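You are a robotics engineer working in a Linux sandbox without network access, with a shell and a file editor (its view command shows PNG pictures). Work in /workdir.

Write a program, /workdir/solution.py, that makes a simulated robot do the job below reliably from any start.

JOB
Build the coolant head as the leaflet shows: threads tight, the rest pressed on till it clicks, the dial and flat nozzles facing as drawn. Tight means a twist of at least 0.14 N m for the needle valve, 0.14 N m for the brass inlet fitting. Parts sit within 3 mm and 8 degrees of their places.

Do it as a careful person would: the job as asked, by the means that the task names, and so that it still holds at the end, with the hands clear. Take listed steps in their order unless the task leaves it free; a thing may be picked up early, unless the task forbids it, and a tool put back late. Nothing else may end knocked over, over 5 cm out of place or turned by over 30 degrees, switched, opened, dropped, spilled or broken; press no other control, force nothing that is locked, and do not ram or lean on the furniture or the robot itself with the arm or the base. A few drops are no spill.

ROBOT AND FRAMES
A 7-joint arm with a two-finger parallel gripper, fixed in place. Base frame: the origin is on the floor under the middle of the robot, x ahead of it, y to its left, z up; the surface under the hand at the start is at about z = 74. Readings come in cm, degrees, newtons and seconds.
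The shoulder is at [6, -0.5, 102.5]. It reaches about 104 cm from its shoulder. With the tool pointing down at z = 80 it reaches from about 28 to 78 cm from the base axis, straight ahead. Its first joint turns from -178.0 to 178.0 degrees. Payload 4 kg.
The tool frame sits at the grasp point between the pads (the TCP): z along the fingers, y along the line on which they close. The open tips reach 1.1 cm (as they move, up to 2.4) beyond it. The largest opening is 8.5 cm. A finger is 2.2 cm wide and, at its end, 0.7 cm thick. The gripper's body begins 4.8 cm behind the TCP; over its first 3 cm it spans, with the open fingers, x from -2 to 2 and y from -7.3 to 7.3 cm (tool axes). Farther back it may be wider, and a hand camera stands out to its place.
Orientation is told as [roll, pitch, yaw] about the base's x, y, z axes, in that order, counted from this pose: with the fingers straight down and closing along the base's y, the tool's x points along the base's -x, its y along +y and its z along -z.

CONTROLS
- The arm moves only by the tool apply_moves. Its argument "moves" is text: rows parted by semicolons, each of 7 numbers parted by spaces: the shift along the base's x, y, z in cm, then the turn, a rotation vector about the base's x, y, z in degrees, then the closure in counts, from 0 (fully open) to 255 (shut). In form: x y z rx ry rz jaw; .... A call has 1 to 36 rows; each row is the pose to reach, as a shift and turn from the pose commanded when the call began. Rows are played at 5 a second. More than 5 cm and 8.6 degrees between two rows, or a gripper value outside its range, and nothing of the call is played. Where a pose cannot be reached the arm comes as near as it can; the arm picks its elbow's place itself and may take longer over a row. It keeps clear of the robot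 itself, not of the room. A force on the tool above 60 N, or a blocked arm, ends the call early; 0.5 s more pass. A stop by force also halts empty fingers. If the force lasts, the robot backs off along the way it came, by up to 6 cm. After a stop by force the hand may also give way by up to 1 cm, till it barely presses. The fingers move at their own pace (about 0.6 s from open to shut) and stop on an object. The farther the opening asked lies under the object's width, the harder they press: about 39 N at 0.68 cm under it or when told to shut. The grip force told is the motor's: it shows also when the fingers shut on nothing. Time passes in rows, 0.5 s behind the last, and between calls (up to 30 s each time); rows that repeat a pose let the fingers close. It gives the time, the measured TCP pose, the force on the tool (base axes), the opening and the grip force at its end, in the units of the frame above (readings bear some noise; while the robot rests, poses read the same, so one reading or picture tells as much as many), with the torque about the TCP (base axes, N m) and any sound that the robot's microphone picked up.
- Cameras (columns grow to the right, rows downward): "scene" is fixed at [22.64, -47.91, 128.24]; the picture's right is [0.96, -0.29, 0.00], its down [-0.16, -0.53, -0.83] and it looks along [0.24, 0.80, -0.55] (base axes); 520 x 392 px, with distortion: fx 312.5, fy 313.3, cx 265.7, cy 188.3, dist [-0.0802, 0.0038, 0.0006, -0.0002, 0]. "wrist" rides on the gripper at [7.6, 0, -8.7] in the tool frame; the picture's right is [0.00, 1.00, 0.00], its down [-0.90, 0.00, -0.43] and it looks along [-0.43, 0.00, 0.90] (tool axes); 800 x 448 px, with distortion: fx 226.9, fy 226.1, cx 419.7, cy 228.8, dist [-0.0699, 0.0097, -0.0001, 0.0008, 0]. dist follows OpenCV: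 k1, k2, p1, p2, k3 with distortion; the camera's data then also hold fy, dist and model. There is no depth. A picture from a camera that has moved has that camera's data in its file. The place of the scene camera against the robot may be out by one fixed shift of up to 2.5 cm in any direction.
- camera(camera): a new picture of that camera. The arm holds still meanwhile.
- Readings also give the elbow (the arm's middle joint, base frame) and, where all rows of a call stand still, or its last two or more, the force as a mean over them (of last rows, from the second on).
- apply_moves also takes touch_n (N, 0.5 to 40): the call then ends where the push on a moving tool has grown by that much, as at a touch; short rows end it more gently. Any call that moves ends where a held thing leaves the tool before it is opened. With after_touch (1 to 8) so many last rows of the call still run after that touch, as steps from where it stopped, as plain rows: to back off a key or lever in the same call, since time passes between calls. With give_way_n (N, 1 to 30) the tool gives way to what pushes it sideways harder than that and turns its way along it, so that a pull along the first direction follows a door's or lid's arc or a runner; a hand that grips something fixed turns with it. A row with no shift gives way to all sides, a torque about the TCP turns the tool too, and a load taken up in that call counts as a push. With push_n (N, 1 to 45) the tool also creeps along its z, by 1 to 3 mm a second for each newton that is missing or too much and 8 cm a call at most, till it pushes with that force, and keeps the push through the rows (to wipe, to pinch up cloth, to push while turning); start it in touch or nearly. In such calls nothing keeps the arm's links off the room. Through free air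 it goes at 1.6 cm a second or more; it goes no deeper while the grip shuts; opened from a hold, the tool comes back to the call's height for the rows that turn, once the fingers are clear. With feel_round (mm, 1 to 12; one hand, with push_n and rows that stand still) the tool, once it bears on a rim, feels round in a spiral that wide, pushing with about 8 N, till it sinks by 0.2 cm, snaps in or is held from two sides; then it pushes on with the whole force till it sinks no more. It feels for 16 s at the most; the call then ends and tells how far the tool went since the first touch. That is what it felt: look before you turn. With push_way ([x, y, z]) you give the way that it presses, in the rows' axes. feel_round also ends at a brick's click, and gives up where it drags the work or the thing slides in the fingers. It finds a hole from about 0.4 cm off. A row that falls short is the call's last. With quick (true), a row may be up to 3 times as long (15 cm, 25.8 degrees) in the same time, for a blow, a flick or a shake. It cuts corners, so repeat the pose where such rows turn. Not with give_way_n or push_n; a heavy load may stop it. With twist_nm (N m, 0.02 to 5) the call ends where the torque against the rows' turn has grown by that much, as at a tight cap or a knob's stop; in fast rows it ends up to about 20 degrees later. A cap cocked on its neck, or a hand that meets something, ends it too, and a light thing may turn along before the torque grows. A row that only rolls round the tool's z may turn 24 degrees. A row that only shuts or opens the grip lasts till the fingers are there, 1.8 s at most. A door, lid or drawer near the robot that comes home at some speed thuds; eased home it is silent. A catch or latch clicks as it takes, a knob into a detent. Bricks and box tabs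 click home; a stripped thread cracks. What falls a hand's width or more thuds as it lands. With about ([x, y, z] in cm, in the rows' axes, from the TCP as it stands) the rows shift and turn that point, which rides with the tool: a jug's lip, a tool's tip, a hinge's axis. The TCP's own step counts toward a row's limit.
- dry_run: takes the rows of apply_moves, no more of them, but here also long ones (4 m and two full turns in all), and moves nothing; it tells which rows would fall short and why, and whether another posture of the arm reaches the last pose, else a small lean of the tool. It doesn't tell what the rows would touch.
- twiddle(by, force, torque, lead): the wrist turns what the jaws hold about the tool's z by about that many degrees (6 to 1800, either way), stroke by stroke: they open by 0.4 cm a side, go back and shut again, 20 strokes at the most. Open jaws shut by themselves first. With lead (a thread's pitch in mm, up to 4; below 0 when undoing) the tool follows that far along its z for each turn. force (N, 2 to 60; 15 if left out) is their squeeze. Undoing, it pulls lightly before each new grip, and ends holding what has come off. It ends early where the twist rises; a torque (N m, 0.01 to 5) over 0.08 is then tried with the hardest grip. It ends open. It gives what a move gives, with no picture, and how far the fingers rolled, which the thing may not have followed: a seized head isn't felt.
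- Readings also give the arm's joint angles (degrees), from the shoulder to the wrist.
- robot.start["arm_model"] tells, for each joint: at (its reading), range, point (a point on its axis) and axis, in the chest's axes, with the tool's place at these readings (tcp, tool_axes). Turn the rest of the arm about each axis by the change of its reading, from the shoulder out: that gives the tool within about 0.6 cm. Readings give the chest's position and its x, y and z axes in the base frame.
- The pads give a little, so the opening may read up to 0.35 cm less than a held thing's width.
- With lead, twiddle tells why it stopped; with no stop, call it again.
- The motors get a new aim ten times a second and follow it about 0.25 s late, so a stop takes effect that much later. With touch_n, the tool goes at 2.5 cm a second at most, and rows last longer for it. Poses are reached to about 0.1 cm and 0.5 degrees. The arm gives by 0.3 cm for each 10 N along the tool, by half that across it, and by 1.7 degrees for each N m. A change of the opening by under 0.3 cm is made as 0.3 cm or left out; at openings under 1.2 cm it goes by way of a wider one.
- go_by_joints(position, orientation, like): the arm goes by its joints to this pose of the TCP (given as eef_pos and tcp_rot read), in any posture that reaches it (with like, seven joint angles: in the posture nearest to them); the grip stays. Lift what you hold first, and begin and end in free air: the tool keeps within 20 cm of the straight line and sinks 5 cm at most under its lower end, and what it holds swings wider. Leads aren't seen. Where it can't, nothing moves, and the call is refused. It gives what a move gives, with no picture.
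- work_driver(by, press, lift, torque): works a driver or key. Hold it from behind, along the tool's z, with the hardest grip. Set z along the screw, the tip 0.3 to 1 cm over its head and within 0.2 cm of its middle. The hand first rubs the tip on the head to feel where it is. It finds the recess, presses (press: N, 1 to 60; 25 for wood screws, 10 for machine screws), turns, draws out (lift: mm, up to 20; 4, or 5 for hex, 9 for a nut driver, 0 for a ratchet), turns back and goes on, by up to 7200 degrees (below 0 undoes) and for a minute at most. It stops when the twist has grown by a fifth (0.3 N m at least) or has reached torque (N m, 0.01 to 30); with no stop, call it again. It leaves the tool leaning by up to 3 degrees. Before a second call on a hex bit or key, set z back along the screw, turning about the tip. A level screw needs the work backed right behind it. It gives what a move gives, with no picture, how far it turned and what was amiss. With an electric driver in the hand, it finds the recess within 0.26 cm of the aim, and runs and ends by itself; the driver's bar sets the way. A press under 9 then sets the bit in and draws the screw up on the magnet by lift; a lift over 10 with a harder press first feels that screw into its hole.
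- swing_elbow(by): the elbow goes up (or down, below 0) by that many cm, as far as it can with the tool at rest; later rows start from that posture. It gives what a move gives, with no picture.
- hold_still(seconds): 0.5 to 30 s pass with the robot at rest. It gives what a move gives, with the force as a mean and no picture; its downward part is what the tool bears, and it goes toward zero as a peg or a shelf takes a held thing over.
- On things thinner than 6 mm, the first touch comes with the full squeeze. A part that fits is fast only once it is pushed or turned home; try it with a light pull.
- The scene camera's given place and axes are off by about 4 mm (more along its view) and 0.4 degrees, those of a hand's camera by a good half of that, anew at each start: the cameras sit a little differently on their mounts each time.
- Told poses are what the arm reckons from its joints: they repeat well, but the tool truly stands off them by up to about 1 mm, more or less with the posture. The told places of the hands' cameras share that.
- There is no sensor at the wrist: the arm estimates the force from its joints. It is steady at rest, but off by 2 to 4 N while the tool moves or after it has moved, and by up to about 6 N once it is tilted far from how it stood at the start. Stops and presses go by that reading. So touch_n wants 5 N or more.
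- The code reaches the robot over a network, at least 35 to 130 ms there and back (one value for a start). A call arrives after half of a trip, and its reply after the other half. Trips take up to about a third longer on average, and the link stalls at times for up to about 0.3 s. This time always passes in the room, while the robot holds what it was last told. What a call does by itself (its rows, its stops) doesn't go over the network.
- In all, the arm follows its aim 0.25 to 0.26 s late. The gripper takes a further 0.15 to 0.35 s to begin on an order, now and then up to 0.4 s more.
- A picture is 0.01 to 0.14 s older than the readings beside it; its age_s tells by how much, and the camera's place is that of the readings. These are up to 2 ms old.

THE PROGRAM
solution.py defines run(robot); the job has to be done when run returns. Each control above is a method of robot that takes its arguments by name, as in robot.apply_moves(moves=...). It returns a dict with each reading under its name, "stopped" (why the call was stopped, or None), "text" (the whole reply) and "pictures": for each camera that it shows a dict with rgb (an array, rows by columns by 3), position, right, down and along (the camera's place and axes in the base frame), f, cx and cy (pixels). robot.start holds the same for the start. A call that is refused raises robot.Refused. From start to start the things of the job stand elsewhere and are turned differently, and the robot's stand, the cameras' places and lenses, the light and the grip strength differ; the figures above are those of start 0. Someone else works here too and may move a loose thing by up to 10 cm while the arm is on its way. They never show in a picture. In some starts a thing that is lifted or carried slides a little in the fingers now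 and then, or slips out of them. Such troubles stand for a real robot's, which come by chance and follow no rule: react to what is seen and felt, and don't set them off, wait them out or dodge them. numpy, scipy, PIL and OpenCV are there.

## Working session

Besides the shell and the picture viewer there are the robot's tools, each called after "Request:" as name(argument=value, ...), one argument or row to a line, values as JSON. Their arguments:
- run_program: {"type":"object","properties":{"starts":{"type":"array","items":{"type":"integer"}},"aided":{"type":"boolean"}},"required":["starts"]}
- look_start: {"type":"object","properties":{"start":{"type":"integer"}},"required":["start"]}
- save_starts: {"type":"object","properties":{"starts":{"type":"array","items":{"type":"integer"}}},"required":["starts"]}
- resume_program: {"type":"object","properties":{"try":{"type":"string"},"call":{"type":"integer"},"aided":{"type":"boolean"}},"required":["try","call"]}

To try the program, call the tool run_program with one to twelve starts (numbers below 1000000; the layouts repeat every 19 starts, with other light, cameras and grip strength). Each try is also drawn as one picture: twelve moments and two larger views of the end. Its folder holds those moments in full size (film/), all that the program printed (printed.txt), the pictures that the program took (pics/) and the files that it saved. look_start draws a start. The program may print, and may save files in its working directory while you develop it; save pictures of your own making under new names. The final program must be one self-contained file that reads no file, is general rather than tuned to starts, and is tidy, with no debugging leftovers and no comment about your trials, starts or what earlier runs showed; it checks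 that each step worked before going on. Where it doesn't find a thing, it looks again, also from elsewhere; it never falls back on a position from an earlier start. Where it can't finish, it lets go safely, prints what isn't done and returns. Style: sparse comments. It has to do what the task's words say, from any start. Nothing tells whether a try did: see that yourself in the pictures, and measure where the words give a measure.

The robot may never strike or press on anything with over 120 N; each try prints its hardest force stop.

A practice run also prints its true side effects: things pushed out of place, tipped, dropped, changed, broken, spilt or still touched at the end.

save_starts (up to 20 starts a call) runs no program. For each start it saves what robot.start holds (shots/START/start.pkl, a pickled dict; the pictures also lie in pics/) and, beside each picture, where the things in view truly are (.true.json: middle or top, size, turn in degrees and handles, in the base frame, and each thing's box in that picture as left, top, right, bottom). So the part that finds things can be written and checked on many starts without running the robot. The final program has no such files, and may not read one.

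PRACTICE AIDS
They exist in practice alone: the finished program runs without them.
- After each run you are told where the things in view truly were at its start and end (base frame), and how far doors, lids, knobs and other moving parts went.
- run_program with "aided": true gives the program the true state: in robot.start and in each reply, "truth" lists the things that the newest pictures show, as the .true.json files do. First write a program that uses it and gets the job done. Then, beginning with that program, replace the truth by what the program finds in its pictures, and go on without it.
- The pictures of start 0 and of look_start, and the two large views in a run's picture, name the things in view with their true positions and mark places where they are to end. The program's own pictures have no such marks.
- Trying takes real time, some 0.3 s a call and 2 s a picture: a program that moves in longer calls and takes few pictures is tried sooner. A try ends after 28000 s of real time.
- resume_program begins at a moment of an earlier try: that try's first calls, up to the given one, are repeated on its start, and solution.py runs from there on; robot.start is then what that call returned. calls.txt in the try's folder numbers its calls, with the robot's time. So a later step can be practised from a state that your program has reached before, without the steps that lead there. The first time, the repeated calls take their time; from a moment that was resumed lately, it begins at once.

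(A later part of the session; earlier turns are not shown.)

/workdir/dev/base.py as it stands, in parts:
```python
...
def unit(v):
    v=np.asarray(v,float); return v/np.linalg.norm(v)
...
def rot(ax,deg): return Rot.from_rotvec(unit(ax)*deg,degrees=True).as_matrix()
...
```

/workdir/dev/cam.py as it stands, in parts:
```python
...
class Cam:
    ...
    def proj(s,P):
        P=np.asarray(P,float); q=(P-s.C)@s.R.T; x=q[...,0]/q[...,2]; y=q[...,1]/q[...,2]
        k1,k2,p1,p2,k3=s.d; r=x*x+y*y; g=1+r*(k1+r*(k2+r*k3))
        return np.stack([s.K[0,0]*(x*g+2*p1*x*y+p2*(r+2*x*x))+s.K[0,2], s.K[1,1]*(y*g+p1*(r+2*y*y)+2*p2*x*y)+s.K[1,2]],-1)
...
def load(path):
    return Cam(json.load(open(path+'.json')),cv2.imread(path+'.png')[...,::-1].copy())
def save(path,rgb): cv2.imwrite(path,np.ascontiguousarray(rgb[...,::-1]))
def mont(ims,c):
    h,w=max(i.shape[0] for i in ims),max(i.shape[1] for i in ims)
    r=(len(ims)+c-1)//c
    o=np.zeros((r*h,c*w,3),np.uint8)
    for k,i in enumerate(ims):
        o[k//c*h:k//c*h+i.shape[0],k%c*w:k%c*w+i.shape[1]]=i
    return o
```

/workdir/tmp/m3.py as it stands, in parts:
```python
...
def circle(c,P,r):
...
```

Request:
run_program(
  starts=[1,2,3,5,6,9,10,13,16],
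  aided=true,
)

```text
start 1: the program ran to its end; ended at 26 s after 21 calls; force stops 0; side effects: none; picture: runs/006_start1/film.png
truly, at the start (base frame, cm): needle valve middle [46.8, 39.7, 75.1], turned -103.0 degrees; needle valve middle [64.5, 63.3, 75.1], turned 110.0 degrees; needle valve middle [45.9, 59.7, 75.1], turned 160.0 degrees; needle valve middle [69.0, 31.7, 75.1], turned -84.0 degrees; brass inlet fitting middle [58.1, 59.7, 75.2], turned 166.0 degrees; black stopper middle [39.7, 31.8, 75.0], turned -163.0 degrees; pressure gauge middle [63.1, 33.3, 75.1], turned -53.0 degrees; stub coolant hose middle [66.8, 11.1, 75.0], turned -20.0 degrees; short coolant hose middle [60.8, -1.0, 79.6], turned -97.0 degrees; medium coolant hose middle [58.9, -15.3, 81.1], turned -97.0 degrees; long coolant hose middle [60.1, -5.8, 82.5], turned -97.0 degrees; needle nozzle middle [69.8, 1.7, 74.7], turned -39.0 degrees; round nozzle middle [44.3, -29.2, 74.9], turned -25.0 degrees; flat nozzle middle [58.2, 25.3, 74.8], turned 29.0 degrees; fan nozzle middle [58.4, -27.9, 74.8], turned 47.0 degrees; hose block middle [60.1, -5.8, 75.2], turned -97.0 degrees
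truly, at the end (base frame, cm): needle valve middle [46.8, 39.7, 75.1], turned -103.0 degrees; needle valve middle [64.5, 63.3, 75.1], turned 110.0 degrees; needle valve middle [45.9, 59.7, 75.1], turned 160.0 degrees; needle valve middle [69.0, 31.7, 75.1], turned -84.0 degrees; brass inlet fitting middle [58.1, 59.7, 75.2], turned 166.0 degrees; black stopper middle [39.7, 31.8, 75.0], turned -163.0 degrees; pressure gauge middle [63.1, 33.3, 75.1], turned -53.0 degrees; stub coolant hose middle [66.8, 11.1, 75.0], turned -20.0 degrees; short coolant hose middle [60.8, -1.0, 79.6], turned -97.0 degrees; medium coolant hose middle [58.9, -15.3, 81.1], turned -97.0 degrees; long coolant hose middle [60.1, -5.8, 82.5], turned -97.0 degrees; needle nozzle middle [69.8, 1.7, 74.7], turned -39.0 degrees; round nozzle middle [44.3, -29.2, 74.9], turned -25.0 degrees; flat nozzle middle [58.2, 25.3, 74.8], turned 29.0 degrees; fan nozzle middle [58.4, -27.9, 74.8], turned 47.0 degrees; leaflet middle [83.8, 28.3, 87.3], turned -87.0 degrees
jump [-30.  13.   0.  98.  -0.  60.   0.] [-28.4, 12.5, 1.7, 97.9, -0.4, 59.6, 0.5] 9.0

start 2: the program ran to its end; ended at 28 s after 21 calls; force stops 0; side effects: none; picture: runs/006_start2/film.png
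truly, at the start (base frame, cm): needle valve middle [73.8, 14.8, 75.1], turned -78.0 degrees; needle valve middle [61.0, 19.1, 75.3], turned 103.0 degrees; needle valve middle [52.3, 39.9, 75.1], turned 71.0 degrees; needle valve middle [69.0, 39.8, 75.1], turned 135.0 degrees; brass inlet fitting middle [69.2, 33.6, 75.2], turned 71.0 degrees; black stopper middle [69.8, 4.4, 75.0], turned -89.0 degrees; pressure gauge middle [74.8, -32.5, 75.1], turned -79.0 degrees; stub coolant hose middle [71.8, -22.1, 75.0], turned 70.0 degrees; short coolant hose middle [65.3, -15.7, 79.6], turned -97.0 degrees; medium coolant hose middle [63.6, -30.0, 81.1], turned -97.0 degrees; long coolant hose middle [64.7, -20.5, 82.5], turned -97.0 degrees; needle nozzle middle [52.4, -43.0, 74.7], turned -142.0 degrees; round nozzle middle [41.9, -15.0, 74.9], turned 91.0 degrees; flat nozzle middle [64.5, 0.0, 74.8], turned 139.0 degrees; fan nozzle middle [42.2, -36.2, 74.8], turned 103.0 degrees; valve block middle [61.0, 29.5, 75.2], turned -90.0 degrees
truly, at the end (base frame, cm): needle valve middle [73.8, 14.8, 75.1], turned -78.0 degrees; needle valve middle [61.0, 19.1, 75.3], turned 103.0 degrees; needle valve middle [52.3, 39.9, 75.1], turned 71.0 degrees; needle valve middle [69.0, 39.8, 75.1], turned 135.0 degrees; brass inlet fitting middle [69.2, 33.6, 75.2], turned 71.0 degrees; black stopper middle [69.8, 4.4, 75.0], turned -89.0 degrees; pressure gauge middle [74.8, -32.5, 75.1], turned -79.0 degrees; stub coolant hose middle [71.8, -22.1, 75.0], turned 70.0 degrees; short coolant hose middle [65.3, -15.7, 79.6], turned -97.0 degrees; medium coolant hose middle [63.6, -30.0, 81.1], turned -97.0 degrees; long coolant hose middle [64.7, -20.5, 82.5], turned -97.0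 degrees; needle nozzle middle [52.4, -43.0, 74.7], turned -142.0 degrees; round nozzle middle [41.9, -15.0, 74.9], turned 91.0 degrees; flat nozzle middle [64.5, 0.0, 74.8], turned 139.0 degrees; fan nozzle middle [42.2, -36.2, 74.8], turned 103.0 degrees; leaflet middle [91.4, 4.1, 87.3], turned -92.0 degrees
jump [-41.  13.   0.  98.  -0.  60.   0.] [-39.4, 12.7, 2.4, 97.6, -0.7, 59.9, 1.1] 9.0

start 3: the program ran to its end; ended at 30 s after 21 calls; force stops 0; side effects: none; picture: runs/006_start3/film.png
truly, at the start (base frame, cm): needle valve middle [67.3, 25.2, 75.1], turned 58.0 degrees; needle valve middle [51.5, 24.4, 75.1], turned 121.0 degrees; needle valve middle [76.0, 6.5, 75.1], turned 63.0 degrees; needle valve middle [52.8, 40.1, 75.1], turned 24.0 degrees; brass inlet fitting middle [76.9, 14.8, 75.2], turned 12.0 degrees; black stopper middle [75.9, 44.4, 75.0], turned -125.0 degrees; pressure gauge middle [80.0, -11.1, 75.1], turned -148.0 degrees; stub coolant hose middle [63.1, -13.9, 75.0], turned -96.0 degrees; short coolant hose middle [72.0, -10.2, 79.6], turned -90.0 degrees; medium coolant hose middle [72.0, -24.6, 81.1], turned -90.0 degrees; long coolant hose middle [72.0, -15.0, 82.5], turned -90.0 degrees; needle nozzle middle [81.1, -29.0, 74.7], turned 177.0 degrees; round nozzle middle [52.2, -32.1, 74.9], turned -83.0 degrees; flat nozzle middle [51.5, 4.0, 74.8], turned -151.0 degrees; fan nozzle middle [64.2, -32.4, 74.8], turned 115.0 degrees
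truly, at the end (base frame, cm): needle valve middle [67.3, 25.2, 75.1], turned 58.0 degrees; needle valve middle [51.5, 24.4, 75.1], turned 121.0 degrees; needle valve middle [76.0, 6.5, 75.1], turned 63.0 degrees; needle valve middle [52.8, 40.1, 75.1], turned 24.0 degrees; brass inlet fitting middle [76.9, 14.8, 75.2], turned 12.0 degrees; black stopper middle [75.9, 44.4, 75.0], turned -125.0 degrees; pressure gauge middle [80.0, -11.1, 75.1], turned -148.0 degrees; stub coolant hose middle [63.1, -13.9, 75.0], turned -96.0 degrees; short coolant hose middle [72.0, -10.2, 79.6], turned -90.0 degrees; medium coolant hose middle [72.0, -24.6, 81.1], turned -90.0 degrees; long coolant hose middle [72.0, -15.0, 82.5], turned -90.0 degrees; needle nozzle middle [81.1, -29.0, 74.7], turned 177.0 degrees; round nozzle middle [52.2, -32.1, 74.9], turned -83.0 degrees; flat nozzle middle [51.5, 4.0, 74.8], turned -151.0 degrees; fan nozzle middle [64.2, -32.4, 74.8], turned 115.0 degrees; leaflet middle [93.9, 21.8, 87.3], turned -94.0 degrees
jump [-36.  13.   0.  98.  -0.  60.   0.] [-34.9, 12.6, 2.0, 97.7, -0.9, 59.7, 1.0] 9.4

start 5: the program ran to its end; ended at 29 s after 21 calls; force stops 0; side effects: none; picture: runs/006_start5/film.png
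truly, at the start (base frame, cm): needle valve middle [52.8, 53.0, 75.1], turned 128.0 degrees; needle valve middle [47.1, 34.6, 75.1], turned -79.0 degrees; needle valve middle [71.1, 34.0, 75.1], turned 129.0 degrees; needle valve middle [46.3, 23.0, 75.1], turned -50.0 degrees; brass inlet fitting middle [68.9, 11.0, 75.2], turned -119.0 degrees; black stopper middle [60.0, 51.2, 75.0], turned 20.0 degrees; pressure gauge middle [49.2, 15.0, 75.1], turned 0.0 degrees; stub coolant hose middle [50.8, 2.6, 75.0], turned 83.0 degrees; short coolant hose middle [74.1, -11.5, 79.6], turned -91.0 degrees; medium coolant hose middle [73.9, -25.9, 81.1], turned -91.0 degrees; long coolant hose middle [74.0, -16.3, 82.5], turned -91.0 degrees; needle nozzle middle [63.8, -13.9, 74.7], turned -79.0 degrees; round nozzle middle [64.5, -1.3, 74.9], turned -5.0 degrees; flat nozzle middle [37.9, -8.3, 74.8], turned 50.0 degrees; fan nozzle middle [37.1, -21.6, 74.8], turned -130.0 degrees; hose block middle [74.0, -16.3, 75.2], turned -91.0 degrees
truly, at the end (base frame, cm): needle valve middle [52.8, 53.0, 75.1], turned 128.0 degrees; needle valve middle [47.1, 34.6, 75.1], turned -79.0 degrees; needle valve middle [71.1, 34.0, 75.1], turned 129.0 degrees; needle valve middle [46.3, 23.0, 75.1], turned -50.0 degrees; brass inlet fitting middle [68.9, 11.0, 75.2], turned -119.0 degrees; black stopper middle [60.0, 51.2, 75.0], turned 20.0 degrees; pressure gauge middle [49.2, 15.0, 75.1], turned 0.0 degrees; stub coolant hose middle [50.8, 2.6, 75.0], turned 83.0 degrees; short coolant hose middle [74.1, -11.5, 79.6], turned -91.0 degrees; medium coolant hose middle [73.9, -25.9, 81.1], turned -91.0 degrees; long coolant hose middle [74.0, -16.3, 82.5], turned -91.0 degrees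; needle nozzle middle [63.8, -13.9, 74.7], turned -79.0 degrees; round nozzle middle [64.5, -1.3, 74.9], turned -5.0 degrees; flat nozzle middle [37.9, -8.3, 74.8], turned 50.0 degrees; fan nozzle middle [37.1, -21.6, 74.8], turned -130.0 degrees; leaflet middle [88.4, 29.1, 87.3], turned -97.0 degrees
jump [-32.  13.   0.  98.  -0.  60.   0.] [-30.0, 12.4, 2.9, 98.0, -1.0, 59.4, 0.9] 9.7

start 6: the program ran to its end; ended at 28 s after 21 calls; force stops 0; side effects: none; picture: runs/006_start6/film.png
truly, at the start (base frame, cm): needle valve middle [64.3, 43.5, 75.1], turned 151.0 degrees; needle valve middle [62.9, 78.2, 75.1], turned 111.0 degrees; needle valve middle [67.7, 67.9, 75.1], turned 70.0 degrees; needle valve middle [57.0, 50.0, 75.1], turned 63.0 degrees; brass inlet fitting middle [47.8, 55.1, 75.2], turned 106.0 degrees; black stopper middle [32.6, 58.7, 75.0], turned -168.0 degrees; pressure gauge middle [33.5, 29.3, 75.1], turned 104.0 degrees; stub coolant hose middle [64.1, 30.5, 75.0], turned -154.0 degrees; short coolant hose middle [60.6, 13.7, 79.6], turned -89.0 degrees; medium coolant hose middle [60.9, -0.7, 81.1], turned -89.0 degrees; long coolant hose middle [60.7, 8.9, 82.5], turned -89.0 degrees; needle nozzle middle [59.3, 40.8, 74.7], turned 89.0 degrees; round nozzle middle [49.5, -14.9, 74.9], turned -78.0 degrees; flat nozzle middle [43.0, 31.4, 74.8], turned 146.0 degrees; fan nozzle middle [61.1, -14.7, 74.8], turned -136.0 degrees; valve block middle [56.0, 64.5, 75.2], turned -90.0 degrees
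truly, at the end (base frame, cm): needle valve middle [64.3, 43.5, 75.1], turned 151.0 degrees; needle valve middle [62.9, 78.2, 75.1], turned 111.0 degrees; needle valve middle [67.7, 67.9, 75.1], turned 70.0 degrees; brass inlet fitting middle [47.8, 55.1, 75.2], turned 106.0 degrees; black stopper middle [32.6, 58.7, 75.0], turned -168.0 degrees; pressure gauge middle [33.5, 29.3, 75.1], turned 104.0 degrees; stub coolant hose middle [64.1, 30.5, 75.0], turned -154.0 degrees; short coolant hose middle [60.6, 13.7, 79.6], turned -89.0 degrees; medium coolant hose middle [60.9, -0.7, 81.1], turned -89.0 degrees; long coolant hose middle [60.7, 8.9, 82.5], turned -89.0 degrees; needle nozzle middle [59.3, 40.8, 74.7], turned 89.0 degrees; round nozzle middle [49.5, -14.9, 74.9], turned -78.0 degrees; flat nozzle middle [43.0, 31.4, 74.8], turned 146.0 degrees; fan nozzle middle [61.1, -14.7, 74.8], turned -136.0 degrees; leaflet middle [81.7, 53.5, 87.3], turned -93.0 degrees; hose block middle [60.7, 8.9, 75.2], turned -89.0 degrees
jump [-16.  13.   0.  98.  -0.  60.   0.] [-15.4, 12.6, 0.4, 97.8, -0.1, 59.6, 0.4] 8.1

start 9: the program ran to its end; ended at 30 s after 21 calls; force stops 0; side effects: none; picture: runs/006_start9/film.png
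truly, at the start (base frame, cm): needle valve middle [48.4, 23.0, 75.1], turned 155.0 degrees; needle valve middle [68.9, 18.9, 75.1], turned -107.0 degrees; needle valve middle [53.6, 30.1, 75.1], turned 44.0 degrees; needle valve middle [65.6, 34.1, 75.1], turned -122.0 degrees; brass inlet fitting middle [67.3, 14.2, 75.2], turned 97.0 degrees; black stopper middle [70.7, -10.3, 75.0], turned -112.0 degrees; pressure gauge middle [53.5, -49.3, 75.1], turned -61.0 degrees; stub coolant hose middle [72.8, -57.9, 75.0], turned 154.0 degrees; short coolant hose middle [71.7, -26.1, 79.6], turned -90.0 degrees; medium coolant hose middle [71.8, -40.5, 81.1], turned -90.0 degrees; long coolant hose middle [71.8, -30.9, 82.5], turned -90.0 degrees; needle nozzle middle [63.7, -12.0, 74.7], turned 33.0 degrees; round nozzle middle [46.3, -55.2, 74.9], turned -93.0 degrees; flat nozzle middle [55.9, -34.4, 74.8], turned 35.0 degrees; fan nozzle middle [46.7, -37.7, 74.8], turned 147.0 degrees
truly, at the end (base frame, cm): needle valve middle [48.4, 23.0, 75.1], turned 155.0 degrees; needle valve middle [68.9, 18.9, 75.1], turned -107.0 degrees; needle valve middle [53.6, 30.1, 75.1], turned 44.0 degrees; needle valve middle [65.6, 34.1, 75.1], turned -122.0 degrees; brass inlet fitting middle [67.3, 14.2, 75.2], turned 97.0 degrees; black stopper middle [70.7, -10.3, 75.0], turned -112.0 degrees; pressure gauge middle [53.5, -49.3, 75.1], turned -61.0 degrees; stub coolant hose middle [72.8, -57.9, 75.0], turned 154.0 degrees; short coolant hose middle [71.7, -26.1, 79.6], turned -90.0 degrees; medium coolant hose middle [71.8, -40.5, 81.1], turned -90.0 degrees; long coolant hose middle [71.8, -30.9, 82.5], turned -90.0 degrees; needle nozzle middle [63.7, -12.0, 74.7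], turned 33.0 degrees; round nozzle middle [46.3, -55.2, 74.9], turned -93.0 degrees; flat nozzle middle [55.9, -34.4, 74.8], turned 35.0 degrees; fan nozzle middle [46.7, -37.7, 74.8], turned 147.0 degrees; leaflet middle [90.8, 0.7, 87.3], turned -86.0 degrees
jump [-49.  13.   1.  98.  -0.  60.   0.] [-47.4, 12.4, 3.2, 98.1, -1.0, 59.4, 0.8] 10.2

start 10: the program ran to its end; ended at 30 s after 21 calls; force stops 0; side effects: none; picture: runs/006_start10/film.png
truly, at the start (base frame, cm): needle valve middle [58.2, 31.3, 75.1], turned 90.0 degrees; needle valve middle [45.5, 23.8, 75.1], turned -124.0 degrees; needle valve middle [41.5, 49.8, 75.1], turned 101.0 degrees; needle valve middle [67.7, 50.9, 75.1], turned -140.0 degrees; brass inlet fitting middle [42.5, 44.1, 75.2], turned 4.0 degrees; black stopper middle [71.5, 68.3, 75.0], turned 127.0 degrees; pressure gauge middle [73.3, 7.4, 75.1], turned 19.0 degrees; stub coolant hose middle [41.4, -24.1, 75.0], turned -60.0 degrees; short coolant hose middle [58.5, 5.5, 79.6], turned -101.0 degrees; medium coolant hose middle [55.8, -8.7, 81.1], turned -101.0 degrees; long coolant hose middle [57.6, 0.8, 82.5], turned -101.0 degrees; needle nozzle middle [78.9, -6.1, 74.7], turned 111.0 degrees; round nozzle middle [66.8, -20.4, 74.9], turned 169.0 degrees; flat nozzle middle [82.1, 11.9, 74.8], turned 173.0 degrees; fan nozzle middle [66.2, 21.3, 74.8], turned 153.0 degrees; hose block middle [57.6, 0.8, 75.2], turned -101.0 degrees
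truly, at the end (base frame, cm): needle valve middle [58.2, 31.3, 75.1], turned 90.0 degrees; needle valve middle [45.5, 23.8, 75.1], turned -124.0 degrees; needle valve middle [41.5, 49.8, 75.1], turned 101.0 degrees; needle valve middle [67.7, 50.9, 75.1], turned -140.0 degrees; brass inlet fitting middle [42.5, 44.1, 75.2], turned 4.0 degrees; black stopper middle [71.5, 68.3, 75.0], turned 127.0 degrees; pressure gauge middle [73.3, 7.4, 75.1], turned 19.0 degrees; stub coolant hose middle [41.4, -24.1, 75.0], turned -60.0 degrees; short coolant hose middle [58.5, 5.5, 79.6], turned -101.0 degrees; medium coolant hose middle [55.8, -8.7, 81.1], turned -101.0 degrees; long coolant hose middle [57.6, 0.8, 82.5], turned -101.0 degrees; needle nozzle middle [78.9, -6.1, 74.7], turned 111.0 degrees; round nozzle middle [66.8, -20.4, 74.9], turned 169.0 degrees; flat nozzle middle [82.1, 11.9, 74.8], turned 173.0 degrees; fan nozzle middle [66.2, 21.3, 74.8], turned 153.0 degrees; hose block middle [57.6, 0.8, 75.2], turned -101.0 degrees
jump [-29.  13.   0.  98.  -0.  60.   0.] [-26.1, 12.4, 3.7, 98.0, -1.0, 59.6, 1.0] 9.0

start 13: the program ran to its end; ended at 31 s after 21 calls; force stops 0; side effects: none; picture: runs/006_start13/film.png
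truly, at the start (base frame, cm): needle valve middle [42.7, 35.2, 75.1], turned 118.0 degrees; needle valve middle [63.9, 58.6, 75.1], turned 122.0 degrees; needle valve middle [45.9, 47.9, 75.1], turned 93.0 degrees; needle valve middle [46.9, 56.9, 75.1], turned 135.0 degrees; brass inlet fitting middle [55.5, 54.2, 75.2], turned -147.0 degrees; black stopper middle [56.9, 21.9, 75.0], turned -178.0 degrees; pressure gauge middle [63.6, 15.7, 75.1], turned 2.0 degrees; stub coolant hose middle [66.0, -34.6, 75.0], turned 50.0 degrees; short coolant hose middle [62.9, -2.6, 79.6], turned -96.0 degrees; medium coolant hose middle [61.3, -17.0, 81.1], turned -96.0 degrees; long coolant hose middle [62.3, -7.4, 82.5], turned -96.0 degrees; needle nozzle middle [38.5, -11.1, 74.7], turned 128.0 degrees; round nozzle middle [79.2, -15.9, 74.9], turned -17.0 degrees; flat nozzle middle [51.5, -4.6, 74.8], turned 71.0 degrees; fan nozzle middle [72.8, -6.6, 74.8], turned -7.0 degrees; valve block middle [59.0, 43.2, 75.2], turned -92.0 degrees
truly, at the end (base frame, cm): needle valve middle [42.7, 35.2, 75.1], turned 118.0 degrees; needle valve middle [63.9, 58.6, 75.1], turned 122.0 degrees; needle valve middle [45.9, 47.9, 75.1], turned 93.0 degrees; needle valve middle [46.9, 56.9, 75.1], turned 135.0 degrees; brass inlet fitting middle [55.5, 54.2, 75.2], turned -147.0 degrees; pressure gauge middle [63.6, 15.7, 75.1], turned 2.0 degrees; stub coolant hose middle [66.0, -34.6, 75.0], turned 50.0 degrees; short coolant hose middle [62.9, -2.6, 79.6], turned -96.0 degrees; medium coolant hose middle [61.3, -17.0, 81.1], turned -96.0 degrees; long coolant hose middle [62.3, -7.4, 82.5], turned -96.0 degrees; needle nozzle middle [38.5, -11.1, 74.7], turned 128.0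 degrees; round nozzle middle [79.2, -15.9, 74.9], turned -17.0 degrees; flat nozzle middle [51.5, -4.6, 74.8], turned 71.0 degrees; fan nozzle middle [72.8, -6.6, 74.8], turned -7.0 degrees; leaflet middle [84.3, 25.3, 87.3], turned -98.0 degrees; valve block middle [59.0, 43.2, 75.2], turned -92.0 degrees
jump [-27.  13.   0.  98.   0.  60.   0.] [-24.6, 12.7, 2.8, 97.6, -0.6, 59.9, 0.6] 8.9

start 16: the program ran to its end; ended at 28 s after 21 calls; force stops 0; side effects: none; picture: runs/006_start16/film.png
truly, at the start (base frame, cm): needle valve middle [79.5, -20.9, 75.1], turned -12.0 degrees; needle valve middle [67.1, -24.3, 75.1], turned -137.0 degrees; needle valve middle [62.4, -37.3, 75.1], turned 115.0 degrees; needle valve middle [52.7, -18.5, 75.1], turned -179.0 degrees; brass inlet fitting middle [69.0, 1.8, 75.2], turned 4.0 degrees; black stopper middle [46.1, -18.9, 75.0], turned 55.0 degrees; pressure gauge middle [30.2, -35.3, 75.1], turned 17.0 degrees; stub coolant hose middle [21.8, -66.3, 75.0], turned -61.0 degrees; short coolant hose middle [43.7, -51.1, 79.6], turned -135.0 degrees; medium coolant hose middle [33.5, -61.2, 81.1], turned -135.0 degrees; long coolant hose middle [40.3, -54.4, 82.5], turned -135.0 degrees; needle nozzle middle [31.6, -51.1, 74.7], turned 162.0 degrees; round nozzle middle [57.6, -43.8, 74.9], turned -125.0 degrees; flat nozzle middle [39.9, -27.2, 74.8], turned -116.0 degrees; fan nozzle middle [23.1, -27.0, 74.8], turned 71.0 degrees; hose block middle [40.3, -54.4, 75.2], turned -135.0 degrees
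truly, at the end (base frame, cm): needle valve middle [79.5, -20.9, 75.1], turned -12.0 degrees; needle valve middle [67.1, -24.3, 75.1], turned -137.0 degrees; needle valve middle [62.4, -37.3, 75.1], turned 115.0 degrees; needle valve middle [52.7, -18.5, 75.1], turned -179.0 degrees; brass inlet fitting middle [69.0, 1.8, 75.2], turned 4.0 degrees; black stopper middle [46.1, -18.9, 75.0], turned 55.0 degrees; pressure gauge middle [30.2, -35.3, 75.1], turned 17.0 degrees; stub coolant hose middle [21.8, -66.3, 75.0], turned -61.0 degrees; short coolant hose middle [43.7, -51.1, 79.6], turned -135.0 degrees; medium coolant hose middle [33.5, -61.2, 81.1], turned -135.0 degrees; long coolant hose middle [40.3, -54.4, 82.5], turned -135.0 degrees; round nozzle middle [57.6, -43.8, 74.9], turned -125.0 degrees; flat nozzle middle [39.9, -27.2, 74.8], turned -116.0 degrees; fan nozzle middle [23.1, -27.0, 74.8], turned 71.0 degrees; leaflet middle [77.0, -51.3, 87.3], turned -133.0 degrees; hose block middle [40.3, -54.4, 75.2], turned -135.0 degrees
jump [-75.  13.   2.  98.  -0.  60.   1.] [-75.0, 12.6, 2.3, 97.7, -1.0, 59.8, 1.1] 7.4
```

```bash
cd /workdir; ls runs
```

```text
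002_start1
003_start0
004_start0
005_start0
006_start1
006_start10
006_start13
006_start16
006_start2
006_start3
006_start5
006_start6
006_start9
```

```bash
cd /workdir; cat > tmp/m4.py <<'E'
import sys,glob; sys.path.insert(0,'dev')
from cam import *
from base import *
LF={1:(83.8,28.3,-87),2:(91.4,4.1,-92),3:(93.9,21.8,-94),5:(88.4,29.1,-97),6:(81.7,53.5,-93),9:(90.8,.7,-86),10:(82,42,-90),13:(84.3,25.3,-98),16:(77,-51.3,-133)}
ims=[];im2=[]
for s,(x,y,yaw) in LF.items():
    f=sorted(glob.glob(f'runs/006_start{s}/pics/*_wrist.png'))
    c=load(f[-1][:-4]); u=rot([0,0,1],yaw)[:,0]; b=rot([0,0,1],yaw)[:,1]
    o=np.array([x,y,74.3])-b*9.6; v=unit(b*.45+[0,0,.89])
    U,V=np.meshgrid(np.arange(-22,22,1/12),np.arange(29,0,-1/12))
    uv=c.proj(o+U[...,None]*u+V[...,None]*v).astype(np.float32)
    ims.append(cv2.remap(c.rgb,uv[...,0],uv[...,1],cv2.INTER_CUBIC))
    im2.append(cv2.resize(load(f[6][:-4]).rgb[::-1,::-1],None,fx=.66,fy=.66,interpolation=cv2.INTER_AREA))
save('tmp/v.png',mont(ims,3)); save('tmp/v2.png',mont(im2,3))
E
python3 tmp/m4.py
```

```text
(no output)
```

View /workdir/tmp/v.png

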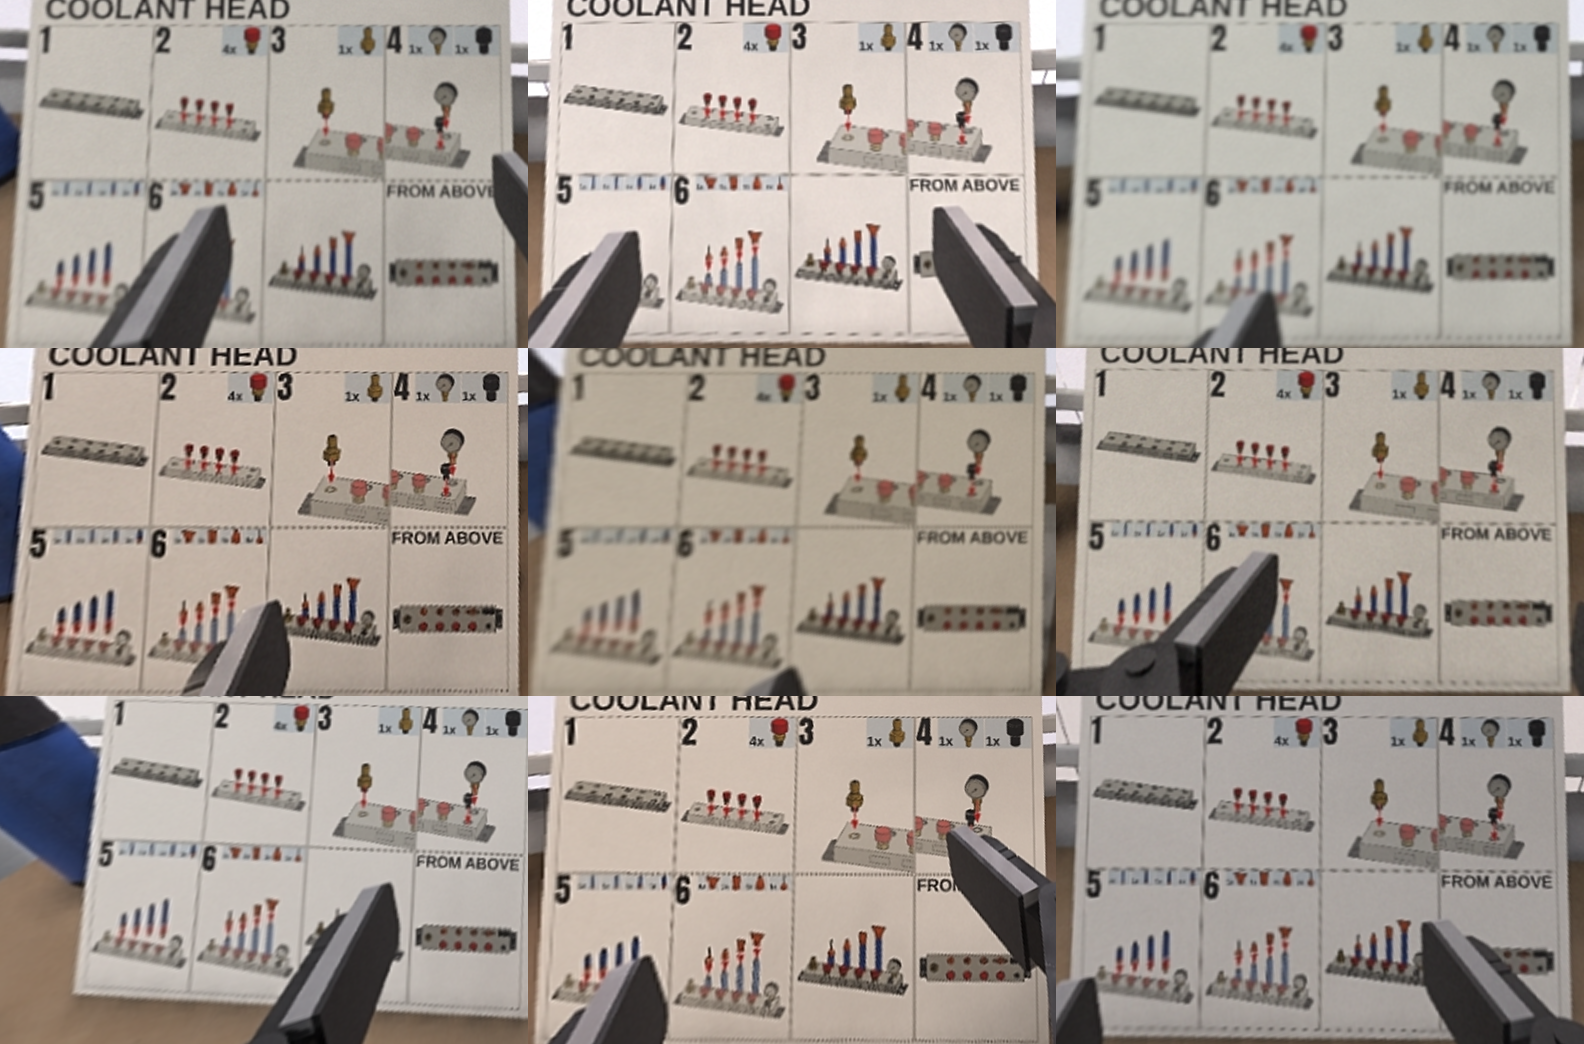

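View /workdir/tmp/v2.png

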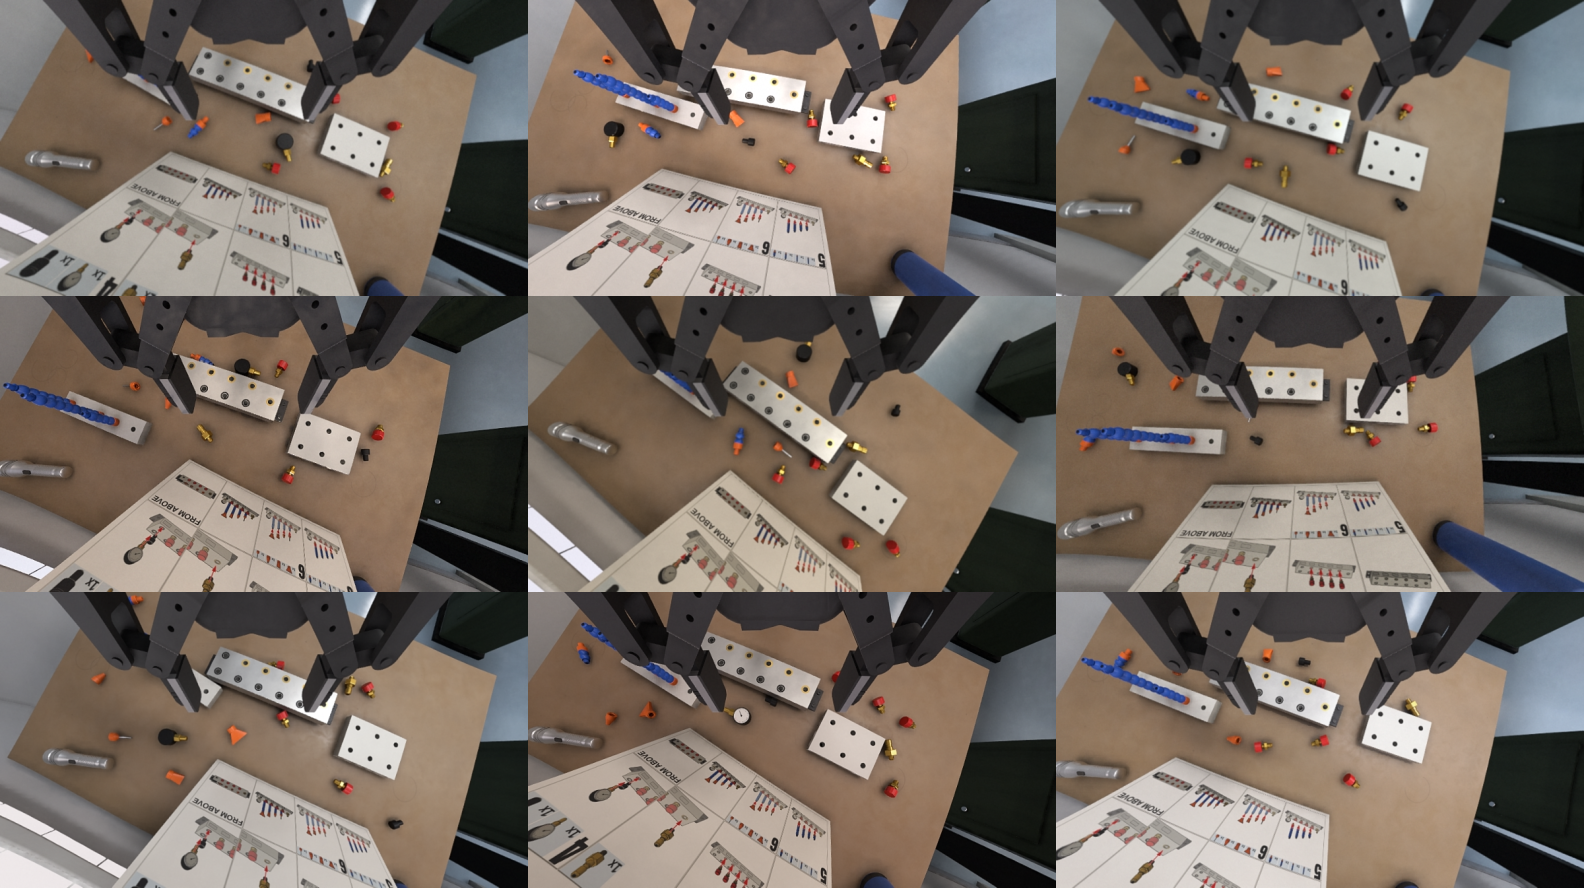

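```bash
cd /workdir; cat > tmp/m5.py <<'E'
import sys,glob,json; sys.path.insert(0,'dev')
from cam import *
from base import *
def truth(s):
    T={}
    for c in ('scene','wrist'):
        for t in json.load(open(f'shots/{s%19}/pics/000_{c}.true.json'))['things']: T[(t['name'],tuple(t['centre']))]=t
    return list(T.values())
if __name__=='__main__':
  ims=[]
  for s in (1,2,3,5,6,9,10,13,16):
    f=sorted(glob.glob(f'runs/006_start{s}/pics/*_wrist.png'))[1:9]
    H=np.zeros((400,520,3)); meds=[]
    for n in f:
        c=load(n[:-4]); im=cv2.GaussianBlur(c.rgb.astype(np.float32),(0,0),0.7)+6
        u=np.log(im[...,0]/im[...,1]); v=np.log(im[...,1]/im[...,2])
        m=(u>.1)&(u<.35)&(v>.1)&(v<.45)&(im[...,1]>50); m[260:]=0
        med=np.median(im[m],0); meds.append(med)
        u-=np.log(med[0]/med[1]); v-=np.log(med[1]/med[2]); L=np.log(im.sum(-1)/med.sum())
        sel=np.zeros(u.shape,np.uint8)
        for t in truth(s):
            if 'block' in t['name']: continue
            P=np.array(t['centre']); uv=c.proj(P)
            if np.linalg.norm(P-c.C)<48 and uv[1]<255: cv2.circle(sel,(int(uv[0]),int(uv[1])),16,1,-1)
        sel=sel>0
        H[np.clip(270-v[sel]*200,0,399).astype(int),np.clip(170+u[sel]*200,0,519).astype(int)]=c.rgb[sel]*1.3
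    H=np.clip(H,0,255).astype(np.uint8); H[(H==0).all(-1)]=200
    for k in np.arange(-1,2,.25): cv2.line(H,(int(170+k*200),0),(int(170+k*200),399),(0,150,0) if k else (0,0,0)); cv2.line(H,(0,int(270-k*200)),(519,int(270-k*200)),(0,150,0) if k else (0,0,0))
    meds=np.array(meds); print(s,meds.mean(0).round(),meds[:,1].round(),np.log(meds[:,0]/meds[:,1]).round(2),np.log(meds[:,1]/meds[:,2]).round(2)); ims.append(H)
  save('tmp/v.png',mont(ims,3))
E
python3 tmp/m5.py
```

```text
1 [136. 114.  93.] [104. 118. 121. 115. 123. 115. 105. 107.] [0.18 0.18 0.18 0.18 0.18 0.18 0.18 0.18] [0.19 0.19 0.2  0.2  0.2  0.2  0.2  0.2 ]
2 [159. 128. 105.] [138. 128. 118. 138. 135. 124. 115. 130.] [0.21 0.22 0.22 0.2  0.21 0.21 0.21 0.22] [0.21 0.21 0.21 0.19 0.18 0.2  0.2  0.2 ]
3 [130. 111.  91.] [103. 112. 108. 111. 128. 113. 102. 112.] [0.16 0.16 0.16 0.16 0.16 0.16 0.16 0.16] [0.2  0.2  0.19 0.2  0.2  0.19 0.2  0.2 ]
5 [135. 108.  87.] [113. 107. 112. 122. 118. 101.  93.  97.] [0.23 0.23 0.22 0.23 0.22 0.22 0.23 0.23] [0.22 0.22 0.2  0.22 0.2  0.2  0.22 0.22]
6 [125. 103.  82.] [100.  99. 112. 110. 111. 109.  87.  94.] [0.2 0.2 0.2 0.2 0.2 0.2 0.2 0.2] [0.23 0.23 0.22 0.23 0.23 0.22 0.23 0.24]
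9 [135. 110.  88.] [114. 104. 114. 118. 117. 104. 106. 107.] [0.2 0.2 0.2 0.2 0.2 0.2 0.2 0.2] [0.23 0.23 0.23 0.22 0.21 0.22 0.23 0.22]
10 [135. 113.  94.] [103. 109. 119. 119. 130. 120. 103. 102.] [0.18 0.18 0.18 0.18 0.17 0.17 0.18 0.18] [0.19 0.18 0.19 0.19 0.19 0.18 0.19 0.19]
13 [136. 108.  88.] [104. 114. 107. 122. 111. 112.  96.  96.] [0.23 0.23 0.23 0.23 0.23 0.23 0.23 0.24] [0.21 0.2  0.21 0.2  0.21 0.2  0.2  0.22]
16 [161. 136. 112.] [132. 138. 134. 148. 151. 140. 127. 121.] [0.17 0.16 0.17 0.16 0.17 0.16 0.18 0.18] [0.19 0.19 0.2  0.2  0.19 0.19 0.19 0.2 ]
```

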